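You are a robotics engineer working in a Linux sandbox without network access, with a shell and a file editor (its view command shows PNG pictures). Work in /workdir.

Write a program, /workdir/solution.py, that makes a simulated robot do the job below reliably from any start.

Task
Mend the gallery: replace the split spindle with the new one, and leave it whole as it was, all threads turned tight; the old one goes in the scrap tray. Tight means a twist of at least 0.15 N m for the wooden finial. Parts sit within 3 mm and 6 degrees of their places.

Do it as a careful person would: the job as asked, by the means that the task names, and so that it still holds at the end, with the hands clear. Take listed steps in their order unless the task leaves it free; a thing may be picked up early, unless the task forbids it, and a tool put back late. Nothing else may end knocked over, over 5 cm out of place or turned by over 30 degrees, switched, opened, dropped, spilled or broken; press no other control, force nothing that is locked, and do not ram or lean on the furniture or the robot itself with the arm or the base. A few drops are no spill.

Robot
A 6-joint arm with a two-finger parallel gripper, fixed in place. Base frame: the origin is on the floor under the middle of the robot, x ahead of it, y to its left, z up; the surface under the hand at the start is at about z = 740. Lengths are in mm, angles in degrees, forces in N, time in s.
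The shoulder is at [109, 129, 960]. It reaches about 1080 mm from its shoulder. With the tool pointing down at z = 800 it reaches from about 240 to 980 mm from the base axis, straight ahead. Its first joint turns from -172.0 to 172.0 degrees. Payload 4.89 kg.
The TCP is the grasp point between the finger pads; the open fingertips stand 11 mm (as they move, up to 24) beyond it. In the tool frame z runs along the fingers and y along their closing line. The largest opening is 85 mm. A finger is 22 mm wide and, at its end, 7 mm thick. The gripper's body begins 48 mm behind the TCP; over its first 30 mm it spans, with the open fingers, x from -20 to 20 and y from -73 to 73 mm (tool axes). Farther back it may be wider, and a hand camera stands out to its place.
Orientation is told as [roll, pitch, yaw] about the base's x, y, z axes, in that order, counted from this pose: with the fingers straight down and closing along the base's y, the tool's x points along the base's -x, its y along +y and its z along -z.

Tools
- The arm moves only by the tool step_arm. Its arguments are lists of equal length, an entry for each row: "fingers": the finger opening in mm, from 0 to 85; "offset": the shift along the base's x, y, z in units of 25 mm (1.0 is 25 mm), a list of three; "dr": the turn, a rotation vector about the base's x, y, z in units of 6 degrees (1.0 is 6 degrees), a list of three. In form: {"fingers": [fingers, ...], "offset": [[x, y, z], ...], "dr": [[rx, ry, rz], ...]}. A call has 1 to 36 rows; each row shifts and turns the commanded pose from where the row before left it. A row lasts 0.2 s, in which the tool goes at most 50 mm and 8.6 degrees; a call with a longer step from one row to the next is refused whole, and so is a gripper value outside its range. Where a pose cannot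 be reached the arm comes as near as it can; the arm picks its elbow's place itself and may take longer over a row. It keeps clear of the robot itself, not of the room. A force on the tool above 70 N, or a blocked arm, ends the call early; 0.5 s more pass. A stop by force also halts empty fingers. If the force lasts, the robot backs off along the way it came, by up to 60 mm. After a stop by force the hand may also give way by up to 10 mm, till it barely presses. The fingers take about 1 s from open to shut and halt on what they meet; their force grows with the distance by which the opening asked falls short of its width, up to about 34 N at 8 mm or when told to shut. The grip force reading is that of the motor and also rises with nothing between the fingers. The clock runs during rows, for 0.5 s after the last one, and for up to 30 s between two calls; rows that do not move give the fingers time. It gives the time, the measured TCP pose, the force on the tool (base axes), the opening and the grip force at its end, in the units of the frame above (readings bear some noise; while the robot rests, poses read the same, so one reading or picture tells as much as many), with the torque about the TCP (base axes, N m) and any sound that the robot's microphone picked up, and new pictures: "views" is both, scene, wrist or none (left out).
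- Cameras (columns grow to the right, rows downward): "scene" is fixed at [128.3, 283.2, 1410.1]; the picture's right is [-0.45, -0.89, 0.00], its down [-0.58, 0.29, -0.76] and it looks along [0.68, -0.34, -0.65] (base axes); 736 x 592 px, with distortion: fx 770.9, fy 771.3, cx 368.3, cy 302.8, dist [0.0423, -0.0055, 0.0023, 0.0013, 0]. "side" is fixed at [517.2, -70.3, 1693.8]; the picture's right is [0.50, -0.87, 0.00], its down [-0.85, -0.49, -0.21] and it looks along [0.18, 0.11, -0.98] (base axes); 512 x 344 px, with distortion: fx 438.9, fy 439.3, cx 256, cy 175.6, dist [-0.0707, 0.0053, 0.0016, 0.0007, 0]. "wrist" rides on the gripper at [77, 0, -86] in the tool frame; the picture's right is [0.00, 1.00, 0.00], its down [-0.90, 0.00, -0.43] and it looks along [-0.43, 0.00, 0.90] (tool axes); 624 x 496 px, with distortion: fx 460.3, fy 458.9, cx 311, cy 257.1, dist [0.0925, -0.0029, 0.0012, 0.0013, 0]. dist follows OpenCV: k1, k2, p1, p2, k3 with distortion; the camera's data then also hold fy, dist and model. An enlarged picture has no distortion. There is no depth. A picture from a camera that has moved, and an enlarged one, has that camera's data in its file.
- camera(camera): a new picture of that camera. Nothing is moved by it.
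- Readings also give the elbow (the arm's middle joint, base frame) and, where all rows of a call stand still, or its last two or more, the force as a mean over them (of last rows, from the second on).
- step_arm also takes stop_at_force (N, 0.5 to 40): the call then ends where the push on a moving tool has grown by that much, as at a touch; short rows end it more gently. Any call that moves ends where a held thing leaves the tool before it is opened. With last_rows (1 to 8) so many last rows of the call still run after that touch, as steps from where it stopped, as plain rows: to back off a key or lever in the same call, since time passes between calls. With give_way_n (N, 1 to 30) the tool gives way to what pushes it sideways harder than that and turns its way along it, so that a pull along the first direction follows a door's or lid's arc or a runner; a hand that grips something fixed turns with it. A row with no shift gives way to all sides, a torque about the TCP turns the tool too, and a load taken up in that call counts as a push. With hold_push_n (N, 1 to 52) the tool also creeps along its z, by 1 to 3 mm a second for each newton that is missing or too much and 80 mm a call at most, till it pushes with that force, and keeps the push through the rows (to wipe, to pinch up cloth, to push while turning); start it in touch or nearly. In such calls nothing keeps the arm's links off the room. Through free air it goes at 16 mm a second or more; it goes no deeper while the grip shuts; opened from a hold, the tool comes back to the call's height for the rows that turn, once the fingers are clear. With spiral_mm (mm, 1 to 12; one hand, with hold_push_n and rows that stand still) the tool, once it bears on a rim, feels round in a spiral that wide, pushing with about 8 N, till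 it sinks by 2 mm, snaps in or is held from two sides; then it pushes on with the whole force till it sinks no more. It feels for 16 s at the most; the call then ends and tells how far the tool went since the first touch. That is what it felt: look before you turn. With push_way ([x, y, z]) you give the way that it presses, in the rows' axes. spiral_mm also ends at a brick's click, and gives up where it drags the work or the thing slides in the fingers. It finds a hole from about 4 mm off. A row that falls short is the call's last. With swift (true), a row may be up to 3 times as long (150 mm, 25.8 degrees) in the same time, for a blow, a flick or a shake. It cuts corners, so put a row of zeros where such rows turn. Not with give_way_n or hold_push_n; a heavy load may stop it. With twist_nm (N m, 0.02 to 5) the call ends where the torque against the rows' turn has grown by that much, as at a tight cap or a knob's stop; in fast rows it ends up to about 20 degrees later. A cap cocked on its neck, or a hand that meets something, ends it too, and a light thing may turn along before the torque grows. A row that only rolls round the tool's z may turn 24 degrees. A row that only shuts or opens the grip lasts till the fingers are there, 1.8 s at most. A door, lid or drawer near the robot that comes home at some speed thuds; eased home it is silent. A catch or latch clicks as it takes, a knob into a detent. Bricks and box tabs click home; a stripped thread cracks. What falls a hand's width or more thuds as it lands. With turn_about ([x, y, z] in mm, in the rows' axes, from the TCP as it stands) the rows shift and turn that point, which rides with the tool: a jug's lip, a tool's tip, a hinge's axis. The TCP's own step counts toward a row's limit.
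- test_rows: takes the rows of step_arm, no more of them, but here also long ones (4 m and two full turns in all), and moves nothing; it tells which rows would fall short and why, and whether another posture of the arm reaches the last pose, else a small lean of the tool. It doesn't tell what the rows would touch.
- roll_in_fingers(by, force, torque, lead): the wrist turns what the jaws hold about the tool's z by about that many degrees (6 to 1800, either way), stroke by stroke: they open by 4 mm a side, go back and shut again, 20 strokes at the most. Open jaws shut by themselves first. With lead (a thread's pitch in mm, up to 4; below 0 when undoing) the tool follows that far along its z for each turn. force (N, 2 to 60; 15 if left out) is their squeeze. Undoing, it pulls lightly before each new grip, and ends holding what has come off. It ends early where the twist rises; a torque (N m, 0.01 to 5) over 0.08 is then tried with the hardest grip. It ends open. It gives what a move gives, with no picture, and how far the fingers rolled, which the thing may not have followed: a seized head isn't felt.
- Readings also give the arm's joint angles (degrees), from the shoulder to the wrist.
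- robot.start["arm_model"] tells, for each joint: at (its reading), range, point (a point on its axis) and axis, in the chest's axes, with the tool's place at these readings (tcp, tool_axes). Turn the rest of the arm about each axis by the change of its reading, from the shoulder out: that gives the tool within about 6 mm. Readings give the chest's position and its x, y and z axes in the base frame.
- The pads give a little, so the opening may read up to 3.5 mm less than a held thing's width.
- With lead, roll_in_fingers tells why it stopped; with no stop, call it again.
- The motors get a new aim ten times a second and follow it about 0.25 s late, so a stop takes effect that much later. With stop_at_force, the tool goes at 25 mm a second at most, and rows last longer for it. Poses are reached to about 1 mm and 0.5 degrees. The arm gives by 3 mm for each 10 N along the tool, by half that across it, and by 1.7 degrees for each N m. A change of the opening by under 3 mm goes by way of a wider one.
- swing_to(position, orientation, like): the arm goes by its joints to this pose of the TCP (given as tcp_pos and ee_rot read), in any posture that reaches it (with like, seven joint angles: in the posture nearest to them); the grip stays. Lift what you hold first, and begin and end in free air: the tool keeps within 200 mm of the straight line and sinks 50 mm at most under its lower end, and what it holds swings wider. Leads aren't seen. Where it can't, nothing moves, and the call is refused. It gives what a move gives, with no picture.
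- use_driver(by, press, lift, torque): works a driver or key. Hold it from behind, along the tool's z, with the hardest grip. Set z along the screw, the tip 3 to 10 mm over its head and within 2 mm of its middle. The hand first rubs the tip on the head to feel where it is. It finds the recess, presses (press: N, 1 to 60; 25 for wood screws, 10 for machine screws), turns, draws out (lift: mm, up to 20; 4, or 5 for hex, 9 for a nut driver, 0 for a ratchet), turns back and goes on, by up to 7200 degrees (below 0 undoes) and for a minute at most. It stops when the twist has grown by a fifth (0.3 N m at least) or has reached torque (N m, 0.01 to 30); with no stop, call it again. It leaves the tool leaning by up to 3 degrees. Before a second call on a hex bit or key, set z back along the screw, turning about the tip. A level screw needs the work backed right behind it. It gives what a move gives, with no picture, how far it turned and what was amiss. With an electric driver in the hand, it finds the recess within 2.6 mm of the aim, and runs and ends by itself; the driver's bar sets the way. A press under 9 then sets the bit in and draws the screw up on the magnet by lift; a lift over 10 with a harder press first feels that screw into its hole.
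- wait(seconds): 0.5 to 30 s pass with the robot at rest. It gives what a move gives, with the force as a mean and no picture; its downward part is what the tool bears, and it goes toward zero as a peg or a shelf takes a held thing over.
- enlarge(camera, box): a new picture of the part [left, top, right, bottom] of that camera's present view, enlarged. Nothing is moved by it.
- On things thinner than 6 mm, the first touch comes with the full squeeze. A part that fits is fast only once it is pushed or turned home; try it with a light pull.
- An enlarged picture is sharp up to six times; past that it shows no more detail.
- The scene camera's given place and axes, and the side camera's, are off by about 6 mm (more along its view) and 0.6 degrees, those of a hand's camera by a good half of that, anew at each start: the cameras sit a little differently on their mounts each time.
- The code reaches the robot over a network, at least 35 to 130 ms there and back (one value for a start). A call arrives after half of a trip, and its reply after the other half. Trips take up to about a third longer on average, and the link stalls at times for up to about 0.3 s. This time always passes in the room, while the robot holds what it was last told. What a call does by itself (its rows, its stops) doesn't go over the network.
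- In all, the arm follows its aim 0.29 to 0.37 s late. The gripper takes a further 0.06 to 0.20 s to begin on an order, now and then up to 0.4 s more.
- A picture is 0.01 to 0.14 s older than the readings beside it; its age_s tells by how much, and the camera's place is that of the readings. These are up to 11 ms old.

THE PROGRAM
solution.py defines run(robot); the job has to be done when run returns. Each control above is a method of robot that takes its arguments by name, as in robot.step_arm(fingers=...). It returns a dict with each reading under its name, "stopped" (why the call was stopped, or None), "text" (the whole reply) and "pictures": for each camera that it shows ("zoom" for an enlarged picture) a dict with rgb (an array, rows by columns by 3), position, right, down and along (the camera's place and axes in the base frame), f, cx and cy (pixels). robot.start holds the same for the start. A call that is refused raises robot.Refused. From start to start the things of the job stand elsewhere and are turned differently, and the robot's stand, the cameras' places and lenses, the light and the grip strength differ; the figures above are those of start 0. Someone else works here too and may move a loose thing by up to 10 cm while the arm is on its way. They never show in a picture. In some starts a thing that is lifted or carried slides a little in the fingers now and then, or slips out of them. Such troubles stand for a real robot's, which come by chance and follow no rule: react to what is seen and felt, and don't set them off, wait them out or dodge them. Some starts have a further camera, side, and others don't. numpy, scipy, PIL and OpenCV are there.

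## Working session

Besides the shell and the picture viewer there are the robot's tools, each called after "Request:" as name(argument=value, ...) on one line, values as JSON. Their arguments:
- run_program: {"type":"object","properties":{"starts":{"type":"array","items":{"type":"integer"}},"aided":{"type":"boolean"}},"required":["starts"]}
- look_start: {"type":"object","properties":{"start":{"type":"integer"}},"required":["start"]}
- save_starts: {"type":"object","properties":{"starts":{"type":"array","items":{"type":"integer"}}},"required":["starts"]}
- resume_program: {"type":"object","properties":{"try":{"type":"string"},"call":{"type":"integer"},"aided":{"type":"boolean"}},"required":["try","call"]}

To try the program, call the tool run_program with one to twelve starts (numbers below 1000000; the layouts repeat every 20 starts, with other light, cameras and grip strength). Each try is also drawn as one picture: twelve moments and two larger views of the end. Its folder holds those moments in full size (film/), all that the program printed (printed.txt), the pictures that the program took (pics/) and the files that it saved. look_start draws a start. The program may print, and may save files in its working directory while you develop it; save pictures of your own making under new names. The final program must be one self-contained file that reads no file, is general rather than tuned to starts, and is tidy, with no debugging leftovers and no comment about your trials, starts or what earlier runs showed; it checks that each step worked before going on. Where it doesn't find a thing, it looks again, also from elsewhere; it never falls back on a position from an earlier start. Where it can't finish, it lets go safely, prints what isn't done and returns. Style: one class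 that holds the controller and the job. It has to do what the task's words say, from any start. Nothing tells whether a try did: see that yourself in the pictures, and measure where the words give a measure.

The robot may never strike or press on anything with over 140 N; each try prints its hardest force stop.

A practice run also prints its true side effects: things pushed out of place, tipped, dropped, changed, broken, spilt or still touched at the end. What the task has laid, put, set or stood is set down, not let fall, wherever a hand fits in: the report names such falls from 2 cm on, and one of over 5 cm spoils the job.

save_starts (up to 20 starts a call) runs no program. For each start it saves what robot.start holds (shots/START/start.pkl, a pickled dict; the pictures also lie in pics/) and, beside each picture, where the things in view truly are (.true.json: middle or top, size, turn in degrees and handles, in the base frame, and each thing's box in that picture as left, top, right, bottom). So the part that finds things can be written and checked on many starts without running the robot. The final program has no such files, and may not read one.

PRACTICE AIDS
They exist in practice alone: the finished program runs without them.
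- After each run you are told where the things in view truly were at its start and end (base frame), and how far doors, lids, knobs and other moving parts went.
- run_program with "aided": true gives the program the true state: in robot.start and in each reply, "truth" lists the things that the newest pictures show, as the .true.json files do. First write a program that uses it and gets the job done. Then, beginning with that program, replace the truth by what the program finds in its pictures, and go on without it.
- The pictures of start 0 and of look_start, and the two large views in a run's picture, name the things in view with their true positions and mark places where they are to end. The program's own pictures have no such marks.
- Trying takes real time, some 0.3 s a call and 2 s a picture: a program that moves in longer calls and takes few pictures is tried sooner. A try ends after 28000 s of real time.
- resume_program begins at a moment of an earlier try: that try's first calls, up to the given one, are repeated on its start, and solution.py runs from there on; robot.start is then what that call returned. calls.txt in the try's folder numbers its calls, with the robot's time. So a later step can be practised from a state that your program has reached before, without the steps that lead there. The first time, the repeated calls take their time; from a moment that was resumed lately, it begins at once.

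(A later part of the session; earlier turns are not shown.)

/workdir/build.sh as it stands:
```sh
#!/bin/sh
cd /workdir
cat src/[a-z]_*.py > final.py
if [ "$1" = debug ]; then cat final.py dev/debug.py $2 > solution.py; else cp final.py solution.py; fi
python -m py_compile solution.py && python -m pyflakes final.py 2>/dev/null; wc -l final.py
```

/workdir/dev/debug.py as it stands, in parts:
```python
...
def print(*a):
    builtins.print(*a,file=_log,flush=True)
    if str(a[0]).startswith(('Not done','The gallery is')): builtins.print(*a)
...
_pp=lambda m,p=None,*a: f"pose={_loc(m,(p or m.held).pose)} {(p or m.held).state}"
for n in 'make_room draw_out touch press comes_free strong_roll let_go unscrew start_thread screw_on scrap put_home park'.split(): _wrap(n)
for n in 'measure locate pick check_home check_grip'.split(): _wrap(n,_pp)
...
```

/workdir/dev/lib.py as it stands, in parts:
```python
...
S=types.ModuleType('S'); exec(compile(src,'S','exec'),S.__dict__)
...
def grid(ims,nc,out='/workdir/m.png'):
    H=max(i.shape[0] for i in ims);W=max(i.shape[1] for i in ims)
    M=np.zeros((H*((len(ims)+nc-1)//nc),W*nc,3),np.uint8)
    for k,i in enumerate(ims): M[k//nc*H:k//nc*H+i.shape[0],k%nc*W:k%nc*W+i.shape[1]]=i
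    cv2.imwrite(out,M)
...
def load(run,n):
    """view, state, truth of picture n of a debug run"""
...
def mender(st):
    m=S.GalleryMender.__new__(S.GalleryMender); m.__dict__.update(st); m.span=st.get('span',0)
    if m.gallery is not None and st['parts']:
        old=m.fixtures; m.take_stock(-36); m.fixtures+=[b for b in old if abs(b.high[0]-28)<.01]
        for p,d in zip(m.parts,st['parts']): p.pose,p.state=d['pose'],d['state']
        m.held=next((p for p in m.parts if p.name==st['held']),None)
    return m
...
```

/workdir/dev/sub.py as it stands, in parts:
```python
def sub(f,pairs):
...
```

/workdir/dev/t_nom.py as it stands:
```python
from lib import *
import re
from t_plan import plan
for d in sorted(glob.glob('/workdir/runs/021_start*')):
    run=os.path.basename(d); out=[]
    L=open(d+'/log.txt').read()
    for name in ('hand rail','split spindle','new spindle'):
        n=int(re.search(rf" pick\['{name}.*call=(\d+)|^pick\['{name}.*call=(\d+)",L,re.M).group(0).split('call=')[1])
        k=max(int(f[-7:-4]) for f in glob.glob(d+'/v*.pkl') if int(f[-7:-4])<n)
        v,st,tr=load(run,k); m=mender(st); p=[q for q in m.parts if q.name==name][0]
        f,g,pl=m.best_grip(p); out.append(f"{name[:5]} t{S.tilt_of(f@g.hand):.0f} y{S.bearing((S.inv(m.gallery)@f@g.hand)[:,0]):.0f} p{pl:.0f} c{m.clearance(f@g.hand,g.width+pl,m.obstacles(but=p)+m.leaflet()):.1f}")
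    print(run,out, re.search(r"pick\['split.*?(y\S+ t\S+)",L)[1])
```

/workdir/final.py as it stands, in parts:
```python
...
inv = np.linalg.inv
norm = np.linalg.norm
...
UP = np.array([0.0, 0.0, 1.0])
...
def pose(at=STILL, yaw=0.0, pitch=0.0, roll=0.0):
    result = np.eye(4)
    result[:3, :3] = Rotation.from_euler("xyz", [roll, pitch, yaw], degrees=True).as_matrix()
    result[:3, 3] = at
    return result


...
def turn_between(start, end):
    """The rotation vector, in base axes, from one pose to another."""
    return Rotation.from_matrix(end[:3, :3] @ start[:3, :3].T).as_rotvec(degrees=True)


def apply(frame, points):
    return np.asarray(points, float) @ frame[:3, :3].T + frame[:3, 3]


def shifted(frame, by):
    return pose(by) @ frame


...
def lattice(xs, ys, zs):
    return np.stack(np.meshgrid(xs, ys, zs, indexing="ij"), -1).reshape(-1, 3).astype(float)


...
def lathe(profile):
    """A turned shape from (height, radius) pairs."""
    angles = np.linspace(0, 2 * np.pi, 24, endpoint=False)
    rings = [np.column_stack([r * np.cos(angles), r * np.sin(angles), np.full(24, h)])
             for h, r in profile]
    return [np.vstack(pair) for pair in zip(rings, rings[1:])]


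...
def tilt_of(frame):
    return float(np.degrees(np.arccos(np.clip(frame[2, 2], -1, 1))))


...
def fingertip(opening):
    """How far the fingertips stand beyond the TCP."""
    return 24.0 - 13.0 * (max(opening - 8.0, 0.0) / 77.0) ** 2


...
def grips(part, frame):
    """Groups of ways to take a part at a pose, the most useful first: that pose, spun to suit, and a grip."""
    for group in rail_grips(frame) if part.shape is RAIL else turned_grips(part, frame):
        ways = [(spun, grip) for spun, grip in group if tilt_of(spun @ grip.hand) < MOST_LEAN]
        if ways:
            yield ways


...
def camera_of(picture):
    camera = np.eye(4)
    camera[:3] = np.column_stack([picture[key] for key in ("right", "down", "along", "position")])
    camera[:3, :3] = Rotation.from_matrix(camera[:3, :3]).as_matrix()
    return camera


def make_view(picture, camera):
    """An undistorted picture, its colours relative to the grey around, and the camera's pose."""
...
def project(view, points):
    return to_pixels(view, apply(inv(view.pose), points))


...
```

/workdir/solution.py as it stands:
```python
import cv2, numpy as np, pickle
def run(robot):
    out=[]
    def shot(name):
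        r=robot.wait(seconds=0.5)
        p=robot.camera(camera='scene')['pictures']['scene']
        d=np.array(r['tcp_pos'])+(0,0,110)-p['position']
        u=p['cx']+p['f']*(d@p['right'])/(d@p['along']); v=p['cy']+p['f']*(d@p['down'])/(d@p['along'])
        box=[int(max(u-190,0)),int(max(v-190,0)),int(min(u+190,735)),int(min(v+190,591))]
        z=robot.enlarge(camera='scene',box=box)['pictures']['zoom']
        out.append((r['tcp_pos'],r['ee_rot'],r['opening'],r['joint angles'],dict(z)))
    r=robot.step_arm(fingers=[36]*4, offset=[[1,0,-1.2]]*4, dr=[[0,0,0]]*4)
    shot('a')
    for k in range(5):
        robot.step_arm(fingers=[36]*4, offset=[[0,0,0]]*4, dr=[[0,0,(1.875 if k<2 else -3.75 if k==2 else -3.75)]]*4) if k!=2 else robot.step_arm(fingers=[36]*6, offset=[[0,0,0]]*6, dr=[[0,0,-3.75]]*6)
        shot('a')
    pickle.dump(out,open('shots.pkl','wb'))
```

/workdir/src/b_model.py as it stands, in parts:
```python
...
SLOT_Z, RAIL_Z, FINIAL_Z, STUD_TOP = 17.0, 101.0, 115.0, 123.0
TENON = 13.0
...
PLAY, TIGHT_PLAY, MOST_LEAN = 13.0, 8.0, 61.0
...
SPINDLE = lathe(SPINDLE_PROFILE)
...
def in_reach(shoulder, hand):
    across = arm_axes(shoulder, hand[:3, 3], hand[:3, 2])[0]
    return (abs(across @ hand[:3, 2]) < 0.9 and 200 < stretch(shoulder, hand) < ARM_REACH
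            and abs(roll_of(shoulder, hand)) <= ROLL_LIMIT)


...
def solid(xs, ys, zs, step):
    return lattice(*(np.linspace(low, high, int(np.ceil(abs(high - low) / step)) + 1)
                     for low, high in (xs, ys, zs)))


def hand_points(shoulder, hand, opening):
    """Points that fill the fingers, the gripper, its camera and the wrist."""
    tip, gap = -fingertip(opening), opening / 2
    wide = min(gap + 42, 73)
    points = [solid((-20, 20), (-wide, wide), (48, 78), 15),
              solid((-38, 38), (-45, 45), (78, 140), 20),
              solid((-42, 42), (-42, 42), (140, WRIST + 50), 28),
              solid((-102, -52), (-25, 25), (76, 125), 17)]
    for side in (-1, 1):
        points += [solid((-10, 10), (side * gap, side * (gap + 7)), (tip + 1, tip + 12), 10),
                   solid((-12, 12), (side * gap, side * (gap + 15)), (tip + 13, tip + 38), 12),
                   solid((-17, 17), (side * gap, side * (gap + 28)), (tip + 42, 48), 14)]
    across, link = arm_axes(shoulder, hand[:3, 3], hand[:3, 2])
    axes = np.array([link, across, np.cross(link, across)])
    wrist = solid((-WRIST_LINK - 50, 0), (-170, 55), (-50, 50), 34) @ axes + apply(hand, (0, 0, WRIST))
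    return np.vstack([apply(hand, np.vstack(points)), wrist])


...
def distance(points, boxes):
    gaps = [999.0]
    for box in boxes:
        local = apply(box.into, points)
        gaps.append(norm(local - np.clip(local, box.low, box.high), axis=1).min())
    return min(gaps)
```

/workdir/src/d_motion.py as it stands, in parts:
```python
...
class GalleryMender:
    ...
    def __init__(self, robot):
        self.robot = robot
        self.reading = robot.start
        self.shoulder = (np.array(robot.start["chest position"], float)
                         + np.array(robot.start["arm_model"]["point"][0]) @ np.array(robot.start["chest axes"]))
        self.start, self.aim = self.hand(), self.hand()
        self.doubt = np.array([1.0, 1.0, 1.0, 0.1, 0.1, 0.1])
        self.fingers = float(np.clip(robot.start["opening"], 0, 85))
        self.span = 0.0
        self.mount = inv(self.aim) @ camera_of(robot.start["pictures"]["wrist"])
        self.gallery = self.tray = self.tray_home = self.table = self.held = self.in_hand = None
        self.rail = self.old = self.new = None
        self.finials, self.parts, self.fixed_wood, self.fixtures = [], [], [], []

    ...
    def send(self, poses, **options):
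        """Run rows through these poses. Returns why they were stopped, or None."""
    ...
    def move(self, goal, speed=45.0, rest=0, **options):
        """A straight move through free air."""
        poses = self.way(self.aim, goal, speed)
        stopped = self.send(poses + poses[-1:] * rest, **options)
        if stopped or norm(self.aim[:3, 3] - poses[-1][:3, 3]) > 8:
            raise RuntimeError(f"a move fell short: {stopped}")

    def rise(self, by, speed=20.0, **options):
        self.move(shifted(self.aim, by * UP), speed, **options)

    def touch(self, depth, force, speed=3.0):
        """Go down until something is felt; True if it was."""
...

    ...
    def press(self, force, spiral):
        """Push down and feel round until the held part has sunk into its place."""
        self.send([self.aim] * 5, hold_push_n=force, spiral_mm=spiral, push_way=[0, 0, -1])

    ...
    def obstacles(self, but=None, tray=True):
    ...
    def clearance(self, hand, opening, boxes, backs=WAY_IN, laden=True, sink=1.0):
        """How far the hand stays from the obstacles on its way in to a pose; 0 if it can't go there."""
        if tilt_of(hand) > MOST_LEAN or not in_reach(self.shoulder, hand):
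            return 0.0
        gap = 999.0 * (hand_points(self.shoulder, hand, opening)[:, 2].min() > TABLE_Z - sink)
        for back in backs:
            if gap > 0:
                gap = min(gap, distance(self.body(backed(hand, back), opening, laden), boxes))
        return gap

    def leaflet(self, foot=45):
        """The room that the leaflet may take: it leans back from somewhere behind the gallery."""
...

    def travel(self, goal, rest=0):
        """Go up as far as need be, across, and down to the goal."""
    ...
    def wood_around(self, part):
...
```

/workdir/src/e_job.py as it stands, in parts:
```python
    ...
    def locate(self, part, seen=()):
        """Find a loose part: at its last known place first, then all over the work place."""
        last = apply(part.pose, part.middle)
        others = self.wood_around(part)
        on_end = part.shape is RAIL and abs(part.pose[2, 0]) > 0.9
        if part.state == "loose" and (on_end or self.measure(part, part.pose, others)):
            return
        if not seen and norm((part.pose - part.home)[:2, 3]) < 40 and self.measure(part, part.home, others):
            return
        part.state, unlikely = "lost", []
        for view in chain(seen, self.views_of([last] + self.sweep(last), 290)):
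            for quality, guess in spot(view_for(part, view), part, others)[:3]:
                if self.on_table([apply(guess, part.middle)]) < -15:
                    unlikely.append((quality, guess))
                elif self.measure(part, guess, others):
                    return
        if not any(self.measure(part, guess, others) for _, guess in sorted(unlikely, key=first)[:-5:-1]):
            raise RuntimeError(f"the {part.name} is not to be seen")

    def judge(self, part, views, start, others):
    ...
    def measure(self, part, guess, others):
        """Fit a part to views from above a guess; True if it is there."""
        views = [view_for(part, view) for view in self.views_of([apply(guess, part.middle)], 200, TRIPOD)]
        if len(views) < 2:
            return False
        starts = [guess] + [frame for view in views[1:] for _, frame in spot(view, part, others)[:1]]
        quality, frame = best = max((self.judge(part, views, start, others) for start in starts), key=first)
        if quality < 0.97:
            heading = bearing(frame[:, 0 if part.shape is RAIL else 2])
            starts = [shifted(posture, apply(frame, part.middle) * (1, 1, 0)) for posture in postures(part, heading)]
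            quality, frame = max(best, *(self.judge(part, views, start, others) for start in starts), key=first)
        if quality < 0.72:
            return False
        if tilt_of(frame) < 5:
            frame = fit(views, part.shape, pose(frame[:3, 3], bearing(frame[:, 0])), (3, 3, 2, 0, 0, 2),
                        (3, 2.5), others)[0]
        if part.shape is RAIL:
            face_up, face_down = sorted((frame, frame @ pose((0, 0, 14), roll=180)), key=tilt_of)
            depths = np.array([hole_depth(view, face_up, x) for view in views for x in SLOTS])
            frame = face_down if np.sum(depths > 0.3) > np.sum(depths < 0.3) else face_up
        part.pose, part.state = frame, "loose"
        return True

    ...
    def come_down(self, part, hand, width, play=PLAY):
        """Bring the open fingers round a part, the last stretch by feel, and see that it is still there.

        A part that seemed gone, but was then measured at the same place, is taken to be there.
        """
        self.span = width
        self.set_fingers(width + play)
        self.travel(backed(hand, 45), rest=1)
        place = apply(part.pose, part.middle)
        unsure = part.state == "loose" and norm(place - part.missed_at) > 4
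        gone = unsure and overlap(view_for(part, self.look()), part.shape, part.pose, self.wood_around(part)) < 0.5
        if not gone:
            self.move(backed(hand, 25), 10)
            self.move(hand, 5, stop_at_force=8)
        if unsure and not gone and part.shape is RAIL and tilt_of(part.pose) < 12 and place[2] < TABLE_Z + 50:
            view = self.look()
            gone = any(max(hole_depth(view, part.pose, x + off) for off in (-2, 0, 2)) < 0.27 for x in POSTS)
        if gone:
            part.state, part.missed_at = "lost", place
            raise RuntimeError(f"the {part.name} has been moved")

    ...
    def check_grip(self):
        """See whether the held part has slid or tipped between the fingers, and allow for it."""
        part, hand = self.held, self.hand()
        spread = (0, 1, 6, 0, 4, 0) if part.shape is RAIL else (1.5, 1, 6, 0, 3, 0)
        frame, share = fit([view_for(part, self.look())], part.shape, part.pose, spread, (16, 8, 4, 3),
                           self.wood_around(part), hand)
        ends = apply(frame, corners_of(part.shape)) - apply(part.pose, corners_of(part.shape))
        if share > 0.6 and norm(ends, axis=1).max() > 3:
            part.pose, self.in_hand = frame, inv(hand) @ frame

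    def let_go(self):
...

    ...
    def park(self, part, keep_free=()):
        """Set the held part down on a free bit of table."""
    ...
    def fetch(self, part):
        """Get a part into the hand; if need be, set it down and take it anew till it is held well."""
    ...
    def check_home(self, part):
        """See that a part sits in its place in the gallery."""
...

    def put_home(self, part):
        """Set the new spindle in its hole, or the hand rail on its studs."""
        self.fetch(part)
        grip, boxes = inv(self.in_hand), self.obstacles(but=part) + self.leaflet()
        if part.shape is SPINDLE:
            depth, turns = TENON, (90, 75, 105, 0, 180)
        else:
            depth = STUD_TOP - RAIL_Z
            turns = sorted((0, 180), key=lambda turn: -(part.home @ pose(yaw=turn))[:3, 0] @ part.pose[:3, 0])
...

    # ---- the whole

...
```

View /workdir/m.png

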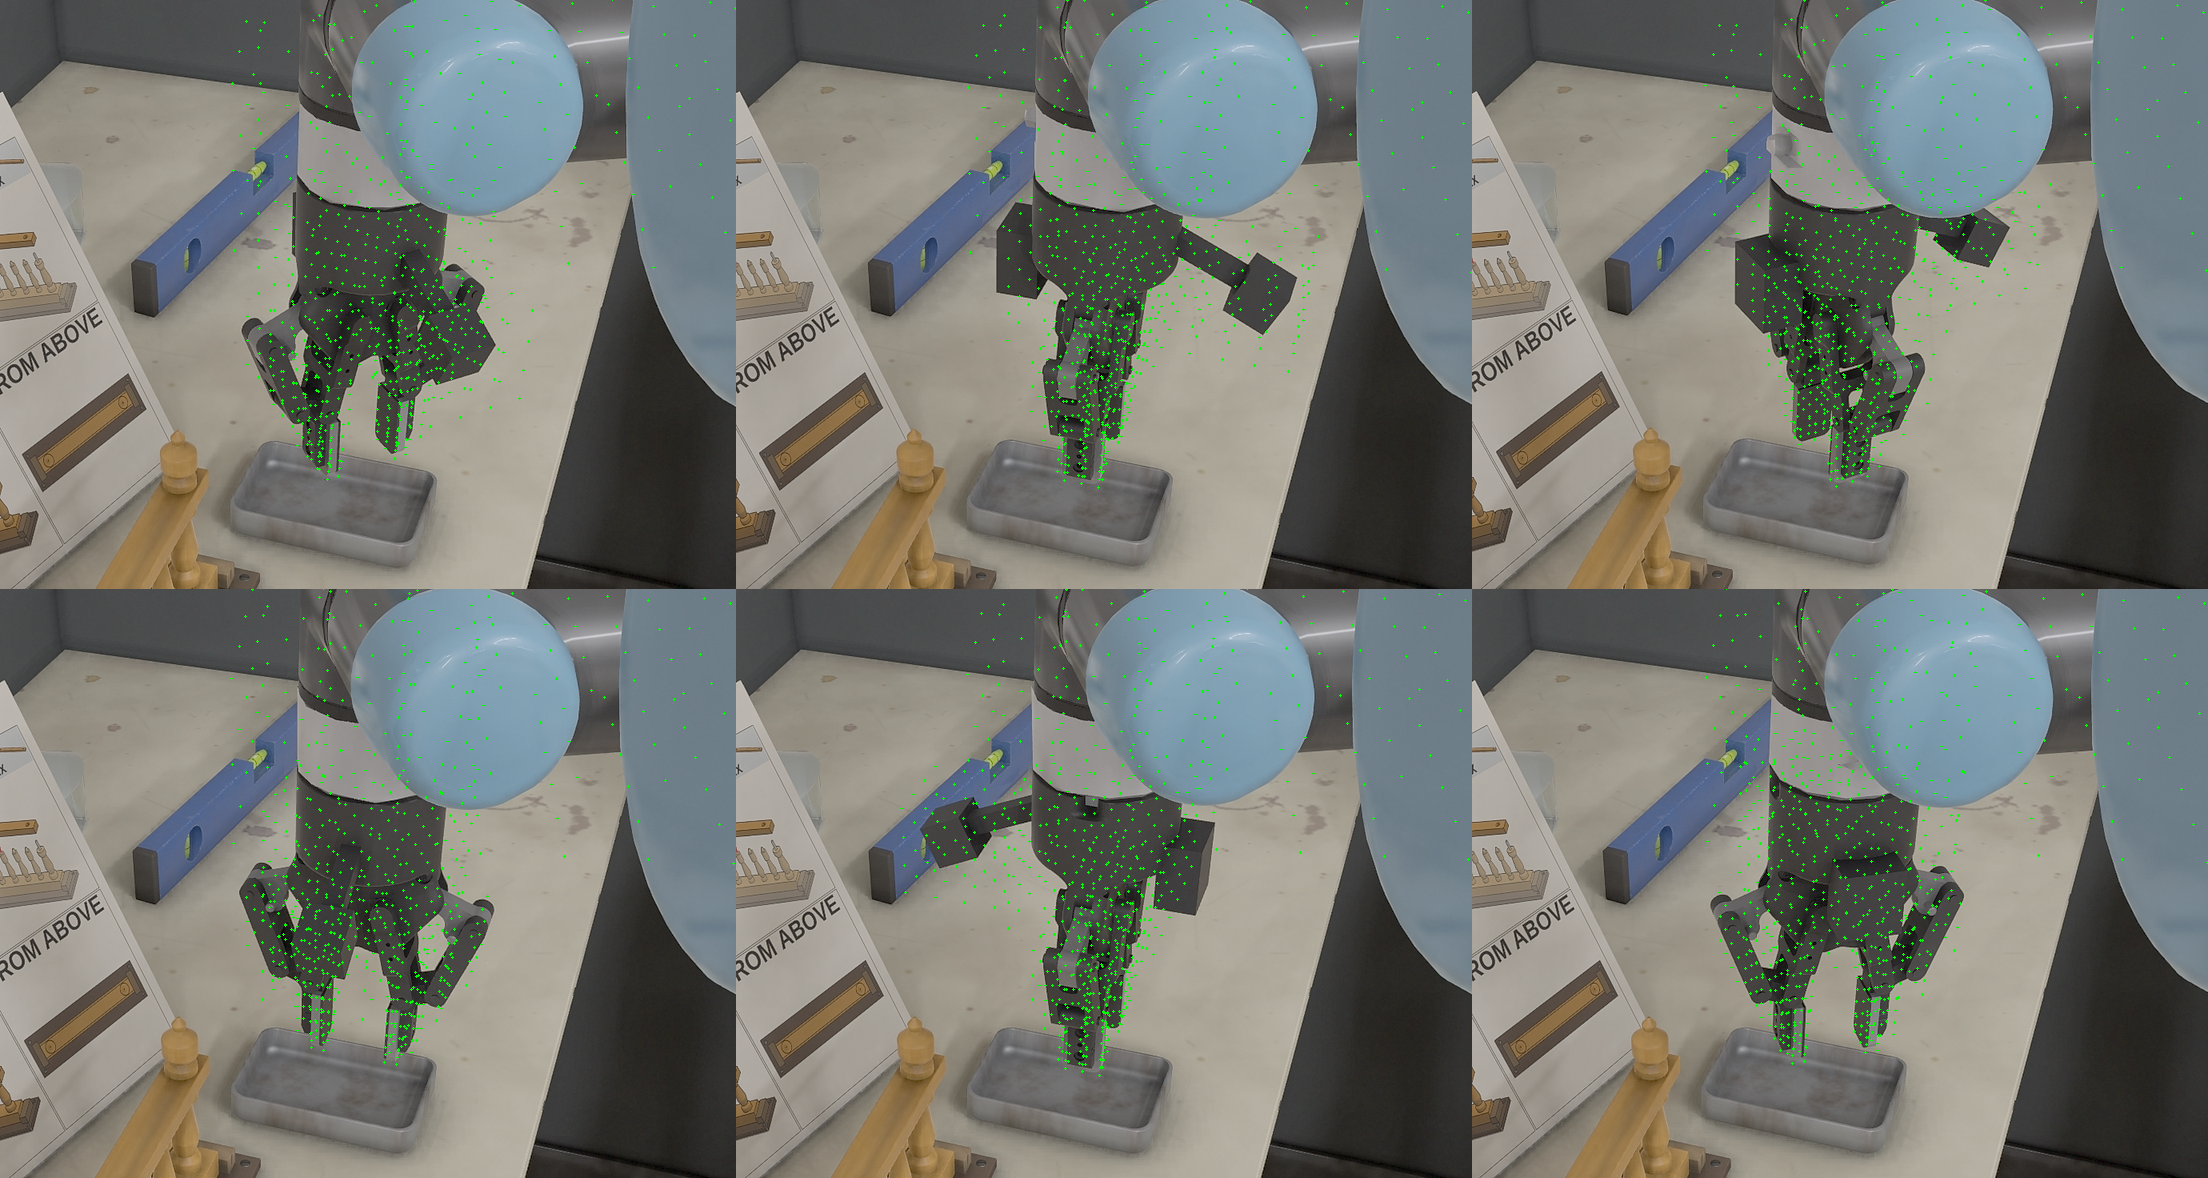

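```bash
cd /workdir; cat > dev/t_hand.py <<'E'
import sys; sys.path.insert(0,'/workdir/dev')
from lib import *
out=pickle.load(open('/workdir/runs/027_start0/shots.pkl','rb'))
ims=[]
K=2
def wire(im,v,hand,xs,ys,zs,col):
    P=S.lattice(xs,ys,zs); Q=(S.project(v,S.apply(hand,P))+OFF-(200,120))*K
    for i in range(8):
        for j in range(i):
            if (P[i]!=P[j]).sum()==1: cv2.line(im,tuple(np.round(Q[i]).astype(int).tolist()),tuple(np.round(Q[j]).astype(int).tolist()),col,1)
OFF=np.array([-7.,-6])
for k in (1,2,4,5):
    pos,rot,o,j,z=out[k]
    hand=S.pose(pos,rot[2],rot[1],rot[0]); v=S.make_view(z,S.camera_of(z))
    im=np.clip(z['rgb'][120:500,150+50:600,::-1].astype(float)**0.6*12,0,255).astype(np.uint8).copy()
    im=cv2.resize(im,None,fx=K,fy=K,interpolation=cv2.INTER_CUBIC)
    wire(im,v,hand,(34,58),(-20,20),(83,131),(0,255,0))
    wire(im,v,hand,(-98,-66),(-16,16),(80,118),(0,255,255))
    for s in (-1,1): wire(im,v,hand,(-11,11),(s*18,s*25),(-S.fingertip(36),15),(0,0,255))
    for zz in (100,140):
        for q in (S.project(v,S.apply(hand,S.lathe([(zz,37.5)]*2)[0]))+OFF-(200,120))*K: cv2.circle(im,tuple(np.round(q).astype(int).tolist()),2,(255,0,255),-1)
    ims.append(im)
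grid(ims,2)
E
python dev/t_hand.py; grep -h -o "mount=\[[^]]*\]" runs/02[125]*/log.txt | sort | awk 'NR%4==0'
```

```text
mount=[-74.7   2.7  88.3]
mount=[-76.    1.7  86. ]
mount=[-76.9   2.7  88.9]
mount=[-77.8   1.4  91.3]
mount=[-78.3   1.3  88.7]
mount=[-79.7  -1.7  92.4]
mount=[-82.2  -0.9  86.8]
```

View /workdir/m.png

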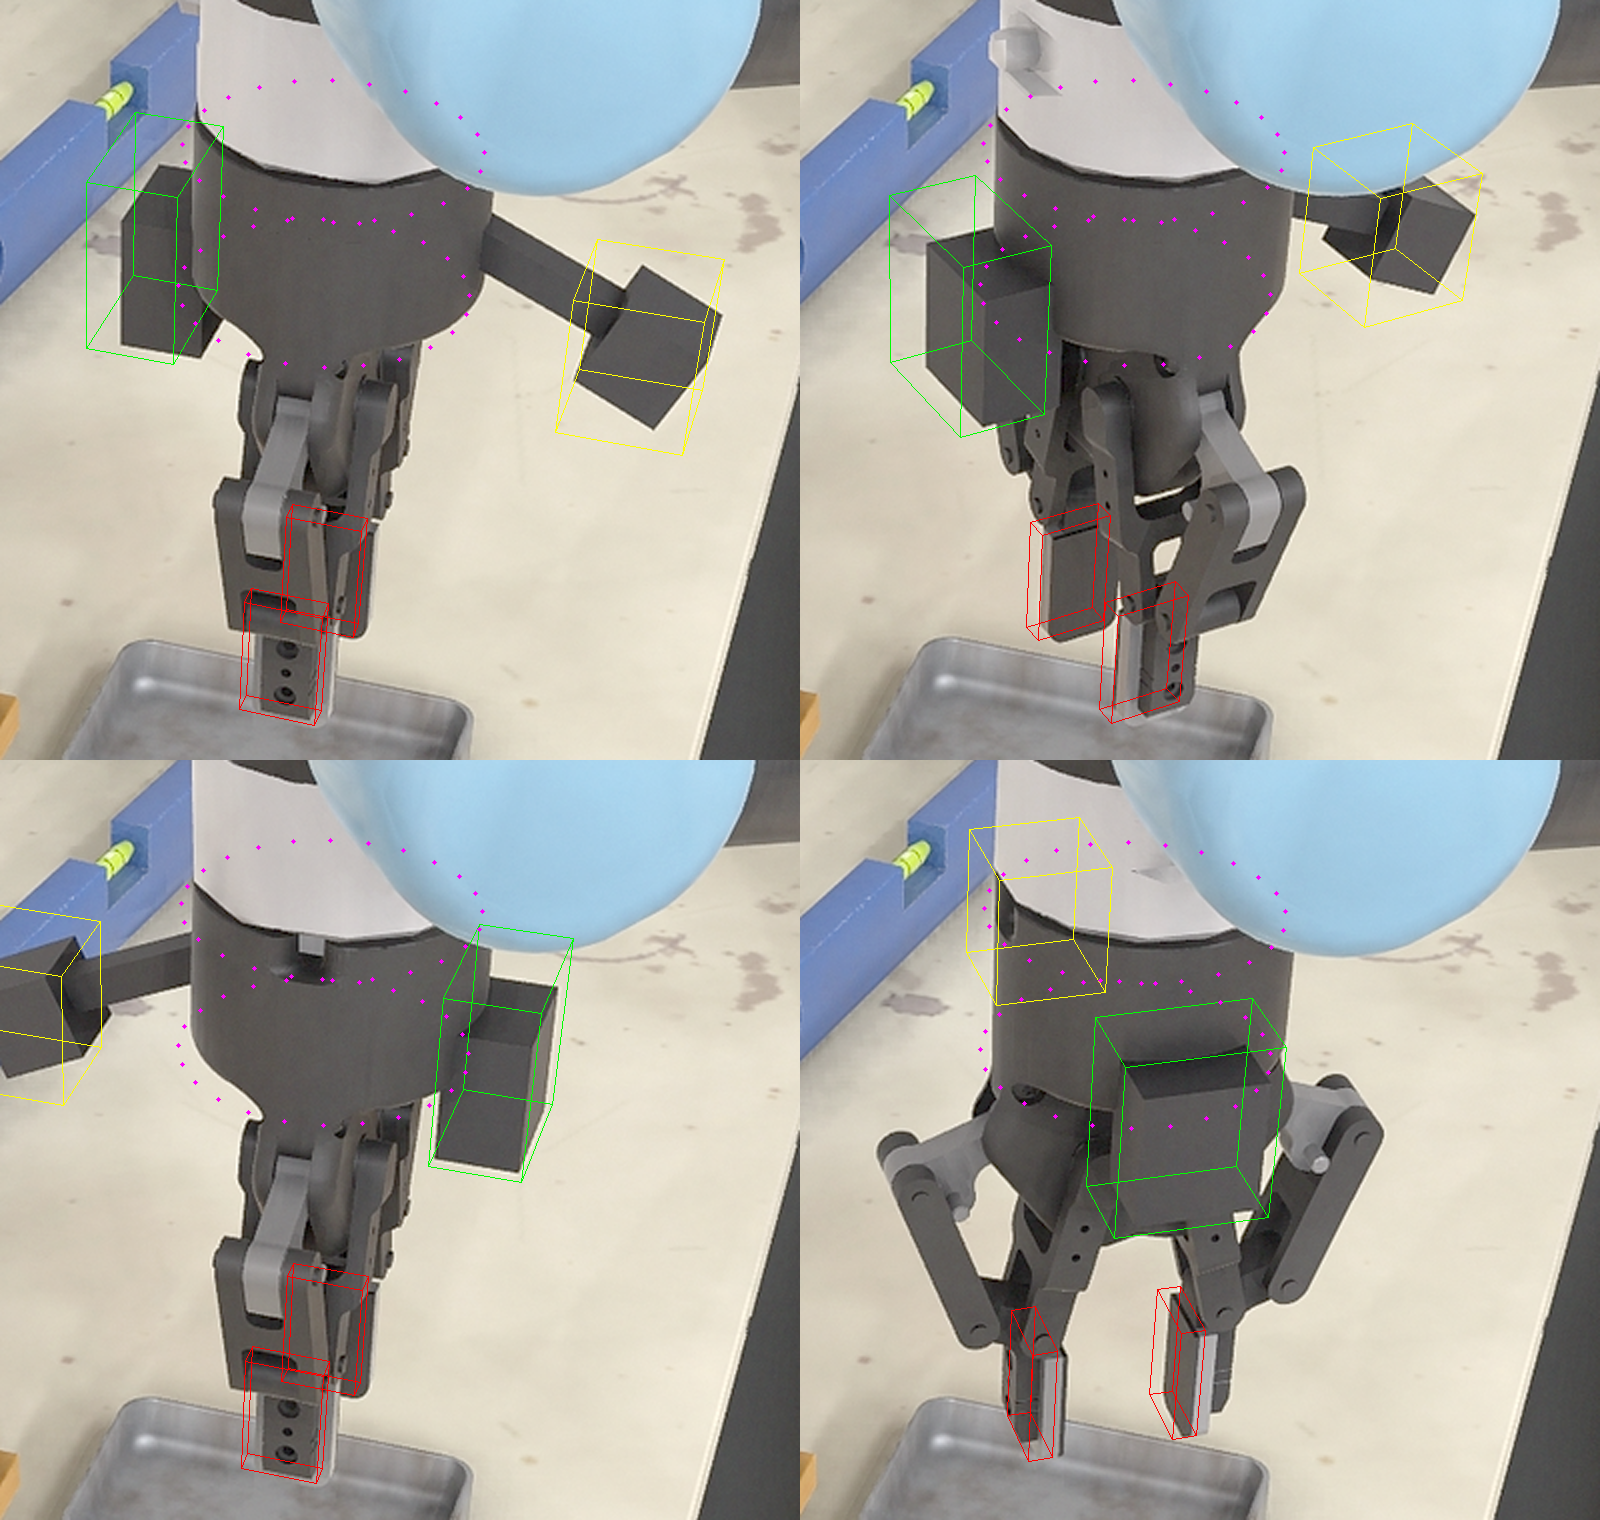

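```bash
cd /workdir; cp -r src dev/src_025; cat dev/sub.py; cat > /tmp/p.py <<'E'
import sys; sys.path.insert(0,'/workdir/dev')
from sub import sub
sub('src/b_model.py',[
('''    """Points that fill the fingers, the gripper, its camera and the wrist."""''','''    """Points that fill the fingers, the gripper, its camera, the box opposite that, and the wrist."""'''),
('''    points = [solid((-20, 20), (-wide, wide), (48, 78), 15),''','''    points = [solid((-20, 20), (-wide, wide), (44, 78), 15),'''),
('''              solid((-102, -52), (-25, 25), (76, 125), 17)]''','''              solid((-102, -52), (-20, 20), (76, 125), 17),
              solid((44, 55), (-18, 18), (82, 122), 14)]'''),
])
sub('src/d_motion.py',[
('''self.finials, self.parts, self.fixed_wood, self.fixtures = [], [], [], []''','''self.finials, self.parts, self.fixed_wood, self.fixtures, self.blocked = [], [], [], [], []'''),
('''        if tilt_of(hand) > MOST_LEAN or not in_reach(self.shoulder, hand):
            return 0.0
''','''        if tilt_of(hand) > MOST_LEAN or not in_reach(self.shoulder, hand):
            return 0.0
        if any(norm((hand - other)[:3, 3]) < 6 and norm(turn_between(hand, other)) < 20 for other in self.blocked):
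            return 0.0
'''),
])
sub('src/e_job.py',[
('''        if not any(self.measure(part, guess, others) for _, guess in sorted(unlikely, key=first)[:-5:-1]):
            raise RuntimeError(f"the {part.name} is not to be seen")
''','''        if any(self.measure(part, guess, others) for _, guess in sorted(unlikely, key=first)[:-5:-1]):
            return
        for other in self.parts:
            if other.state == "loose" and not self.measure(other, other.pose, self.wood_around(other)):
                other.state = "lost"
        raise RuntimeError(f"the {part.name} is not to be seen")
'''),
('''        """Find a loose part: at its last known place first, then all over the work place."""''',
'''        """Find a loose part: at its last known place first, then all over the work place.

        Where that fails, it may lie at a place on record for another part, so those are checked.
        """'''),
('''            frame = face_down if np.sum(depths > 0.3) > np.sum(depths < 0.3) else face_up
''','''            frame = face_down if np.sum(depths > 0.3) > np.sum(depths < 0.3) else face_up
            frame = frame @ pose(yaw=180 * (frame[:3, 0] @ part.pose[:3, 0] < 0))
'''),
('''            self.move(hand, 5, stop_at_force=8)
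''','''            self.blocked.append(hand)
            self.move(hand, 5, stop_at_force=8)
            self.blocked.pop()
'''),
('''        A part that seemed gone, but was then measured at the same place, is taken to be there.
''','''        A part that seemed gone, but was then measured at the same place, is taken to be there.
        A pose that the hand is kept from stays on record as blocked.
'''),
('''        """See whether the held part has slid or tipped between the fingers, and allow for it."""''',
'''        """See whether the held part has clearly sunk or tipped between the fingers, and allow for it."""'''),
('''        if share > 0.6 and norm(ends, axis=1).max() > 3:''','''        if share > 0.6 and (ends[:, 2].mean() < -3 or norm(ends, axis=1).max() > 10):'''),
(('''    def put_home(self, part):''','''    # ---- the whole'''),'''    def set_in(self, part, spiral):
        """Lower the held part into its place by feel; True if it went all the way, else it is lifted again."""
        grip, boxes = inv(self.in_hand), self.obstacles(but=part) + self.leaflet()
        depth, turns = (TENON, (90, 75, 105, 0, 180)) if part.shape is SPINDLE else (STUD_TOP - RAIL_Z, (0, 180))
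        frame = next((frame for frame in (part.home @ pose(yaw=turn) for turn in turns)
                      if in_reach(self.shoulder, frame @ grip)
                      and distance(hand_points(self.shoulder, frame @ grip, self.span + PLAY), boxes) > 0), None)
        if frame is None:
            raise RuntimeError(f"there is no room to set the {part.name} in")
        self.travel(shifted(frame @ grip, (depth + 25) * UP), rest=1)
        self.check_grip()
        hand = frame @ inv(self.in_hand)
        self.move(shifted(hand, (depth + 12) * UP), 4)
        self.touch(depth + 20, 5)
        for _ in range(2):
            if self.hand()[2, 3] > hand[2, 3] + 3:
                self.press(8, spiral)
        off = (self.hand() - hand)[:3, 3]
        if off[2] < 4 and norm(off[:2]) < spiral + 2:
            self.send([self.aim] * 5, hold_push_n=6, push_way=[0, 0, -1])
            return True
        self.rise(depth + 25 - off[2], 4)
        return False

    def put_home(self, part):
        """Set the new spindle in its hole, or the hand rail on its studs."""
        for spiral in (3, 5, 7):
            self.fetch(part)
            if self.set_in(part, spiral):
                self.let_go()
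                return self.check_home(part)
        self.park(part)
        raise RuntimeError(f"the {part.name} doesn't go in")

'''),
])
E
python /tmp/p.py; grep -n -B3 -A6 "the whole" src/e_job.py | head -30; sed -i 's/m.__dict__.update(st); /m.__dict__.update(st); m.blocked=st.get("blocked",[]); /' dev/lib.py; sed -i "s/scrap put_home park'/scrap put_home set_in park'/" dev/debug.py; ./build.sh; OMP_NUM_THREADS=1 python dev/t_nom.py 2>&1 | tail -30 | cut -c1-200
```

```text
def sub(f,pairs):
    f='/workdir/'+f
    s=open(f).read()
    for a,b in pairs:
        if isinstance(a,tuple):
            i=s.index(a[0]); j=s.index(a[1],i) if a[1] else len(s); s=s[:i]+b+s[j:]
        else:
            assert a in s,a
            s=s.replace(a,b)
    open(f,'w').write(s)
604-        self.park(part)
605-        raise RuntimeError(f"the {part.name} doesn't go in")
606-
607:    # ---- the whole
608-
609-    def back_off(self):
610-        """After a trouble: free the fingers if they carry nothing, and go up a little."""
611-        try:
612-            if self.held is None:
613-                self.set_fingers(min(max(self.reading["opening"] + 12, 26), 85))
1509 final.py
021_start300 ['hand  t0 y0 p13 c12.2', 'split t45 y0 p13 c5.8', 'new s t0 y90 p13 c51.3'] y-0.1 t45.1
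021_start301 ['hand  t0 y0 p13 c12.2', 'split t45 y-0 p13 c5.8', 'new s t0 y90 p13 c43.8'] y0.1 t45.0
021_start302 ['hand  t0 y-0 p13 c12.2', 'split t45 y0 p13 c5.8', 'new s t0 y90 p13 c48.4'] y-0.0 t45.0
021_start303 ['hand  t0 y0 p13 c12.2', 'split t45 y0 p13 c5.8', 'new s t0 y90 p13 c44.9'] y0.1 t44.8
021_start306 ['hand  t0 y-0 p13 c12.2', 'split t45 y-0 p13 c5.8', 'new s t0 y90 p13 c51.4'] y-0.1 t44.9
021_start307 ['hand  t0 y0 p13 c12.2', 'split t45 y-0 p13 c5.8', 'new s t0 y90 p13 c51.8'] y-0.3 t45.2
021_start308 ['hand  t0 y-0 p13 c12.2', 'split t45 y-0 p13 c5.8', 'new s t0 y90 p13 c51.1'] y-0.1 t44.9
021_start309 ['hand  t0 y-0 p13 c12.2', 'split t45 y-0 p13 c5.8', 'new s t0 y90 p13 c45.5'] y-0.0 t45.0
021_start312 ['hand  t0 y0 p13 c12.2', 'split t45 y-0 p13 c5.8', 'new s t0 y90 p13 c51.9'] y0.1 t45.0
021_start316 ['hand  t0 y0 p13 c12.2', 'split t45 y0 p13 c5.8', 'new s t0 y90 p13 c51.4'] y0.1 t45.0
021_start317 ['hand  t0 y-0 p13 c12.2', 'split t45 y-0 p13 c5.8', 'new s t0 y90 p13 c52.1'] y0.2 t44.9
021_start318 ['hand  t0 y0 p13 c12.2', 'split t45 y-0 p13 c5.8', 'new s t0 y90 p13 c51.5'] y-0.1 t44.8
```

```bash
cd /workdir; OMP_NUM_THREADS=1 python dev/t_grip.py 017,019,020,021,022,025 2>&1 | tail -3; python - <<'E'
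import pickle,numpy as np
np.set_printoptions(suppress=True,precision=1)
R=pickle.load(open('/tmp/grips.pkl','rb'))
for k in ('finial','rail','split','new'):
    A=[r for r in R if k in r[2]]
    print(k,len(A),'changed',sum(r[3] for r in A))
    for r in A:
        if r[3]: print('  ',r[0],r[1],'CH' if r[3] else '--',r[4],r[5],f'true {r[6]} was {r[7]:.1f} now {r[8]:.1f} grip {r[10]:.0f}',round(float(r[9][0]),2))
E
```

```text
751
finial 369 changed 4
   020_start226 234 CH [-1.1  0.  -4.3] [-0.9 -0.1 -1.1] true 0 was 0.2 now 1.0 grip 1 0.76
   021_start306 85 CH [-0.1 -0.3 -5.3] [ 0.8 -0.1 -1.9] true 0 was 0.1 now 0.4 grip 0 0.91
   021_start309 146 CH [-0.1 -0.4 -4.8] [-0.2 -0.3 -1. ] true 0 was 0.4 now 0.6 grip 0 0.86
   021_start318 86 CH [-0.2  0.4 -4.8] [ 0.4  0.5 -1.4] true 0 was 0.1 now 0.4 grip 0 0.94
rail 223 changed 11
   020_start229 518 CH [-0.7 -0.8  2.7] [-0.7 -0.8 -3.5] true 177 was 180.0 now 174.9 grip 177 0.84
   021_start309 280 CH [  0.4   0.1 -10.8] [ 0.4 -0.  -3.4] true 9 was 0.4 now 8.7 grip 8 1.0
   022_start400 547 CH [-2.1 -0.2 -1.3] [-2.1  0.4 -6.3] true 90 was 89.8 now 92.9 grip 48 0.88
   022_start412 427 CH [ 0.5 -0.4 -9.5] [ 0.5 -0.5 -0.9] true 0 was 0.1 now 0.4 grip 0 1.0
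   022_start412 474 CH [-2.8 -0.3  3. ] [-2.8 -0.2 -5.3] true 90 was 89.8 now 93.1 grip 48 0.86
   025_start436 630 CH [ 0.8 -0.9 -0.3] [ 0.8 -0.6  0.7] true 12 was 8.9 now 10.3 grip 26 0.84
   025_start442 277 CH [-2.4 -0.1 -2.5] [-2.4  0.5 -8.8] true 90 was 89.7 now 93.7 grip 49 0.82
   025_start442 364 CH [-3.6 -0.2  3.1] [-3.6  0.3 -6.3] true 90 was 89.9 now 93.2 grip 48 0.88
   025_start442 572 CH [-0.1  0.8  0.2] [-0.1  1.1 -5.1] true 0 was 0.2 now 2.9 grip 3 0.78
   025_start442 600 CH [ 0.7 -0.3  1. ] [ 0.7 -0.2 -6.9] true 0 was 0.1 now 0.9 grip 1 0.82
   025_start449 350 CH [-2.5  0.3 -2.3] [-2.5 -0.2  0. ] true 90 was 90.0 now 85.1 grip 40 0.69
split 54 changed 0
new 105 changed 1
   025_start421 430 CH [ 0.4  0.6 -1.1] [-2.   0.2  2.6] true 91 was 91.8 now 90.8 grip 114 0.69
```

```bash
cd /workdir; ./build.sh debug
```

```text
1509 final.py
```

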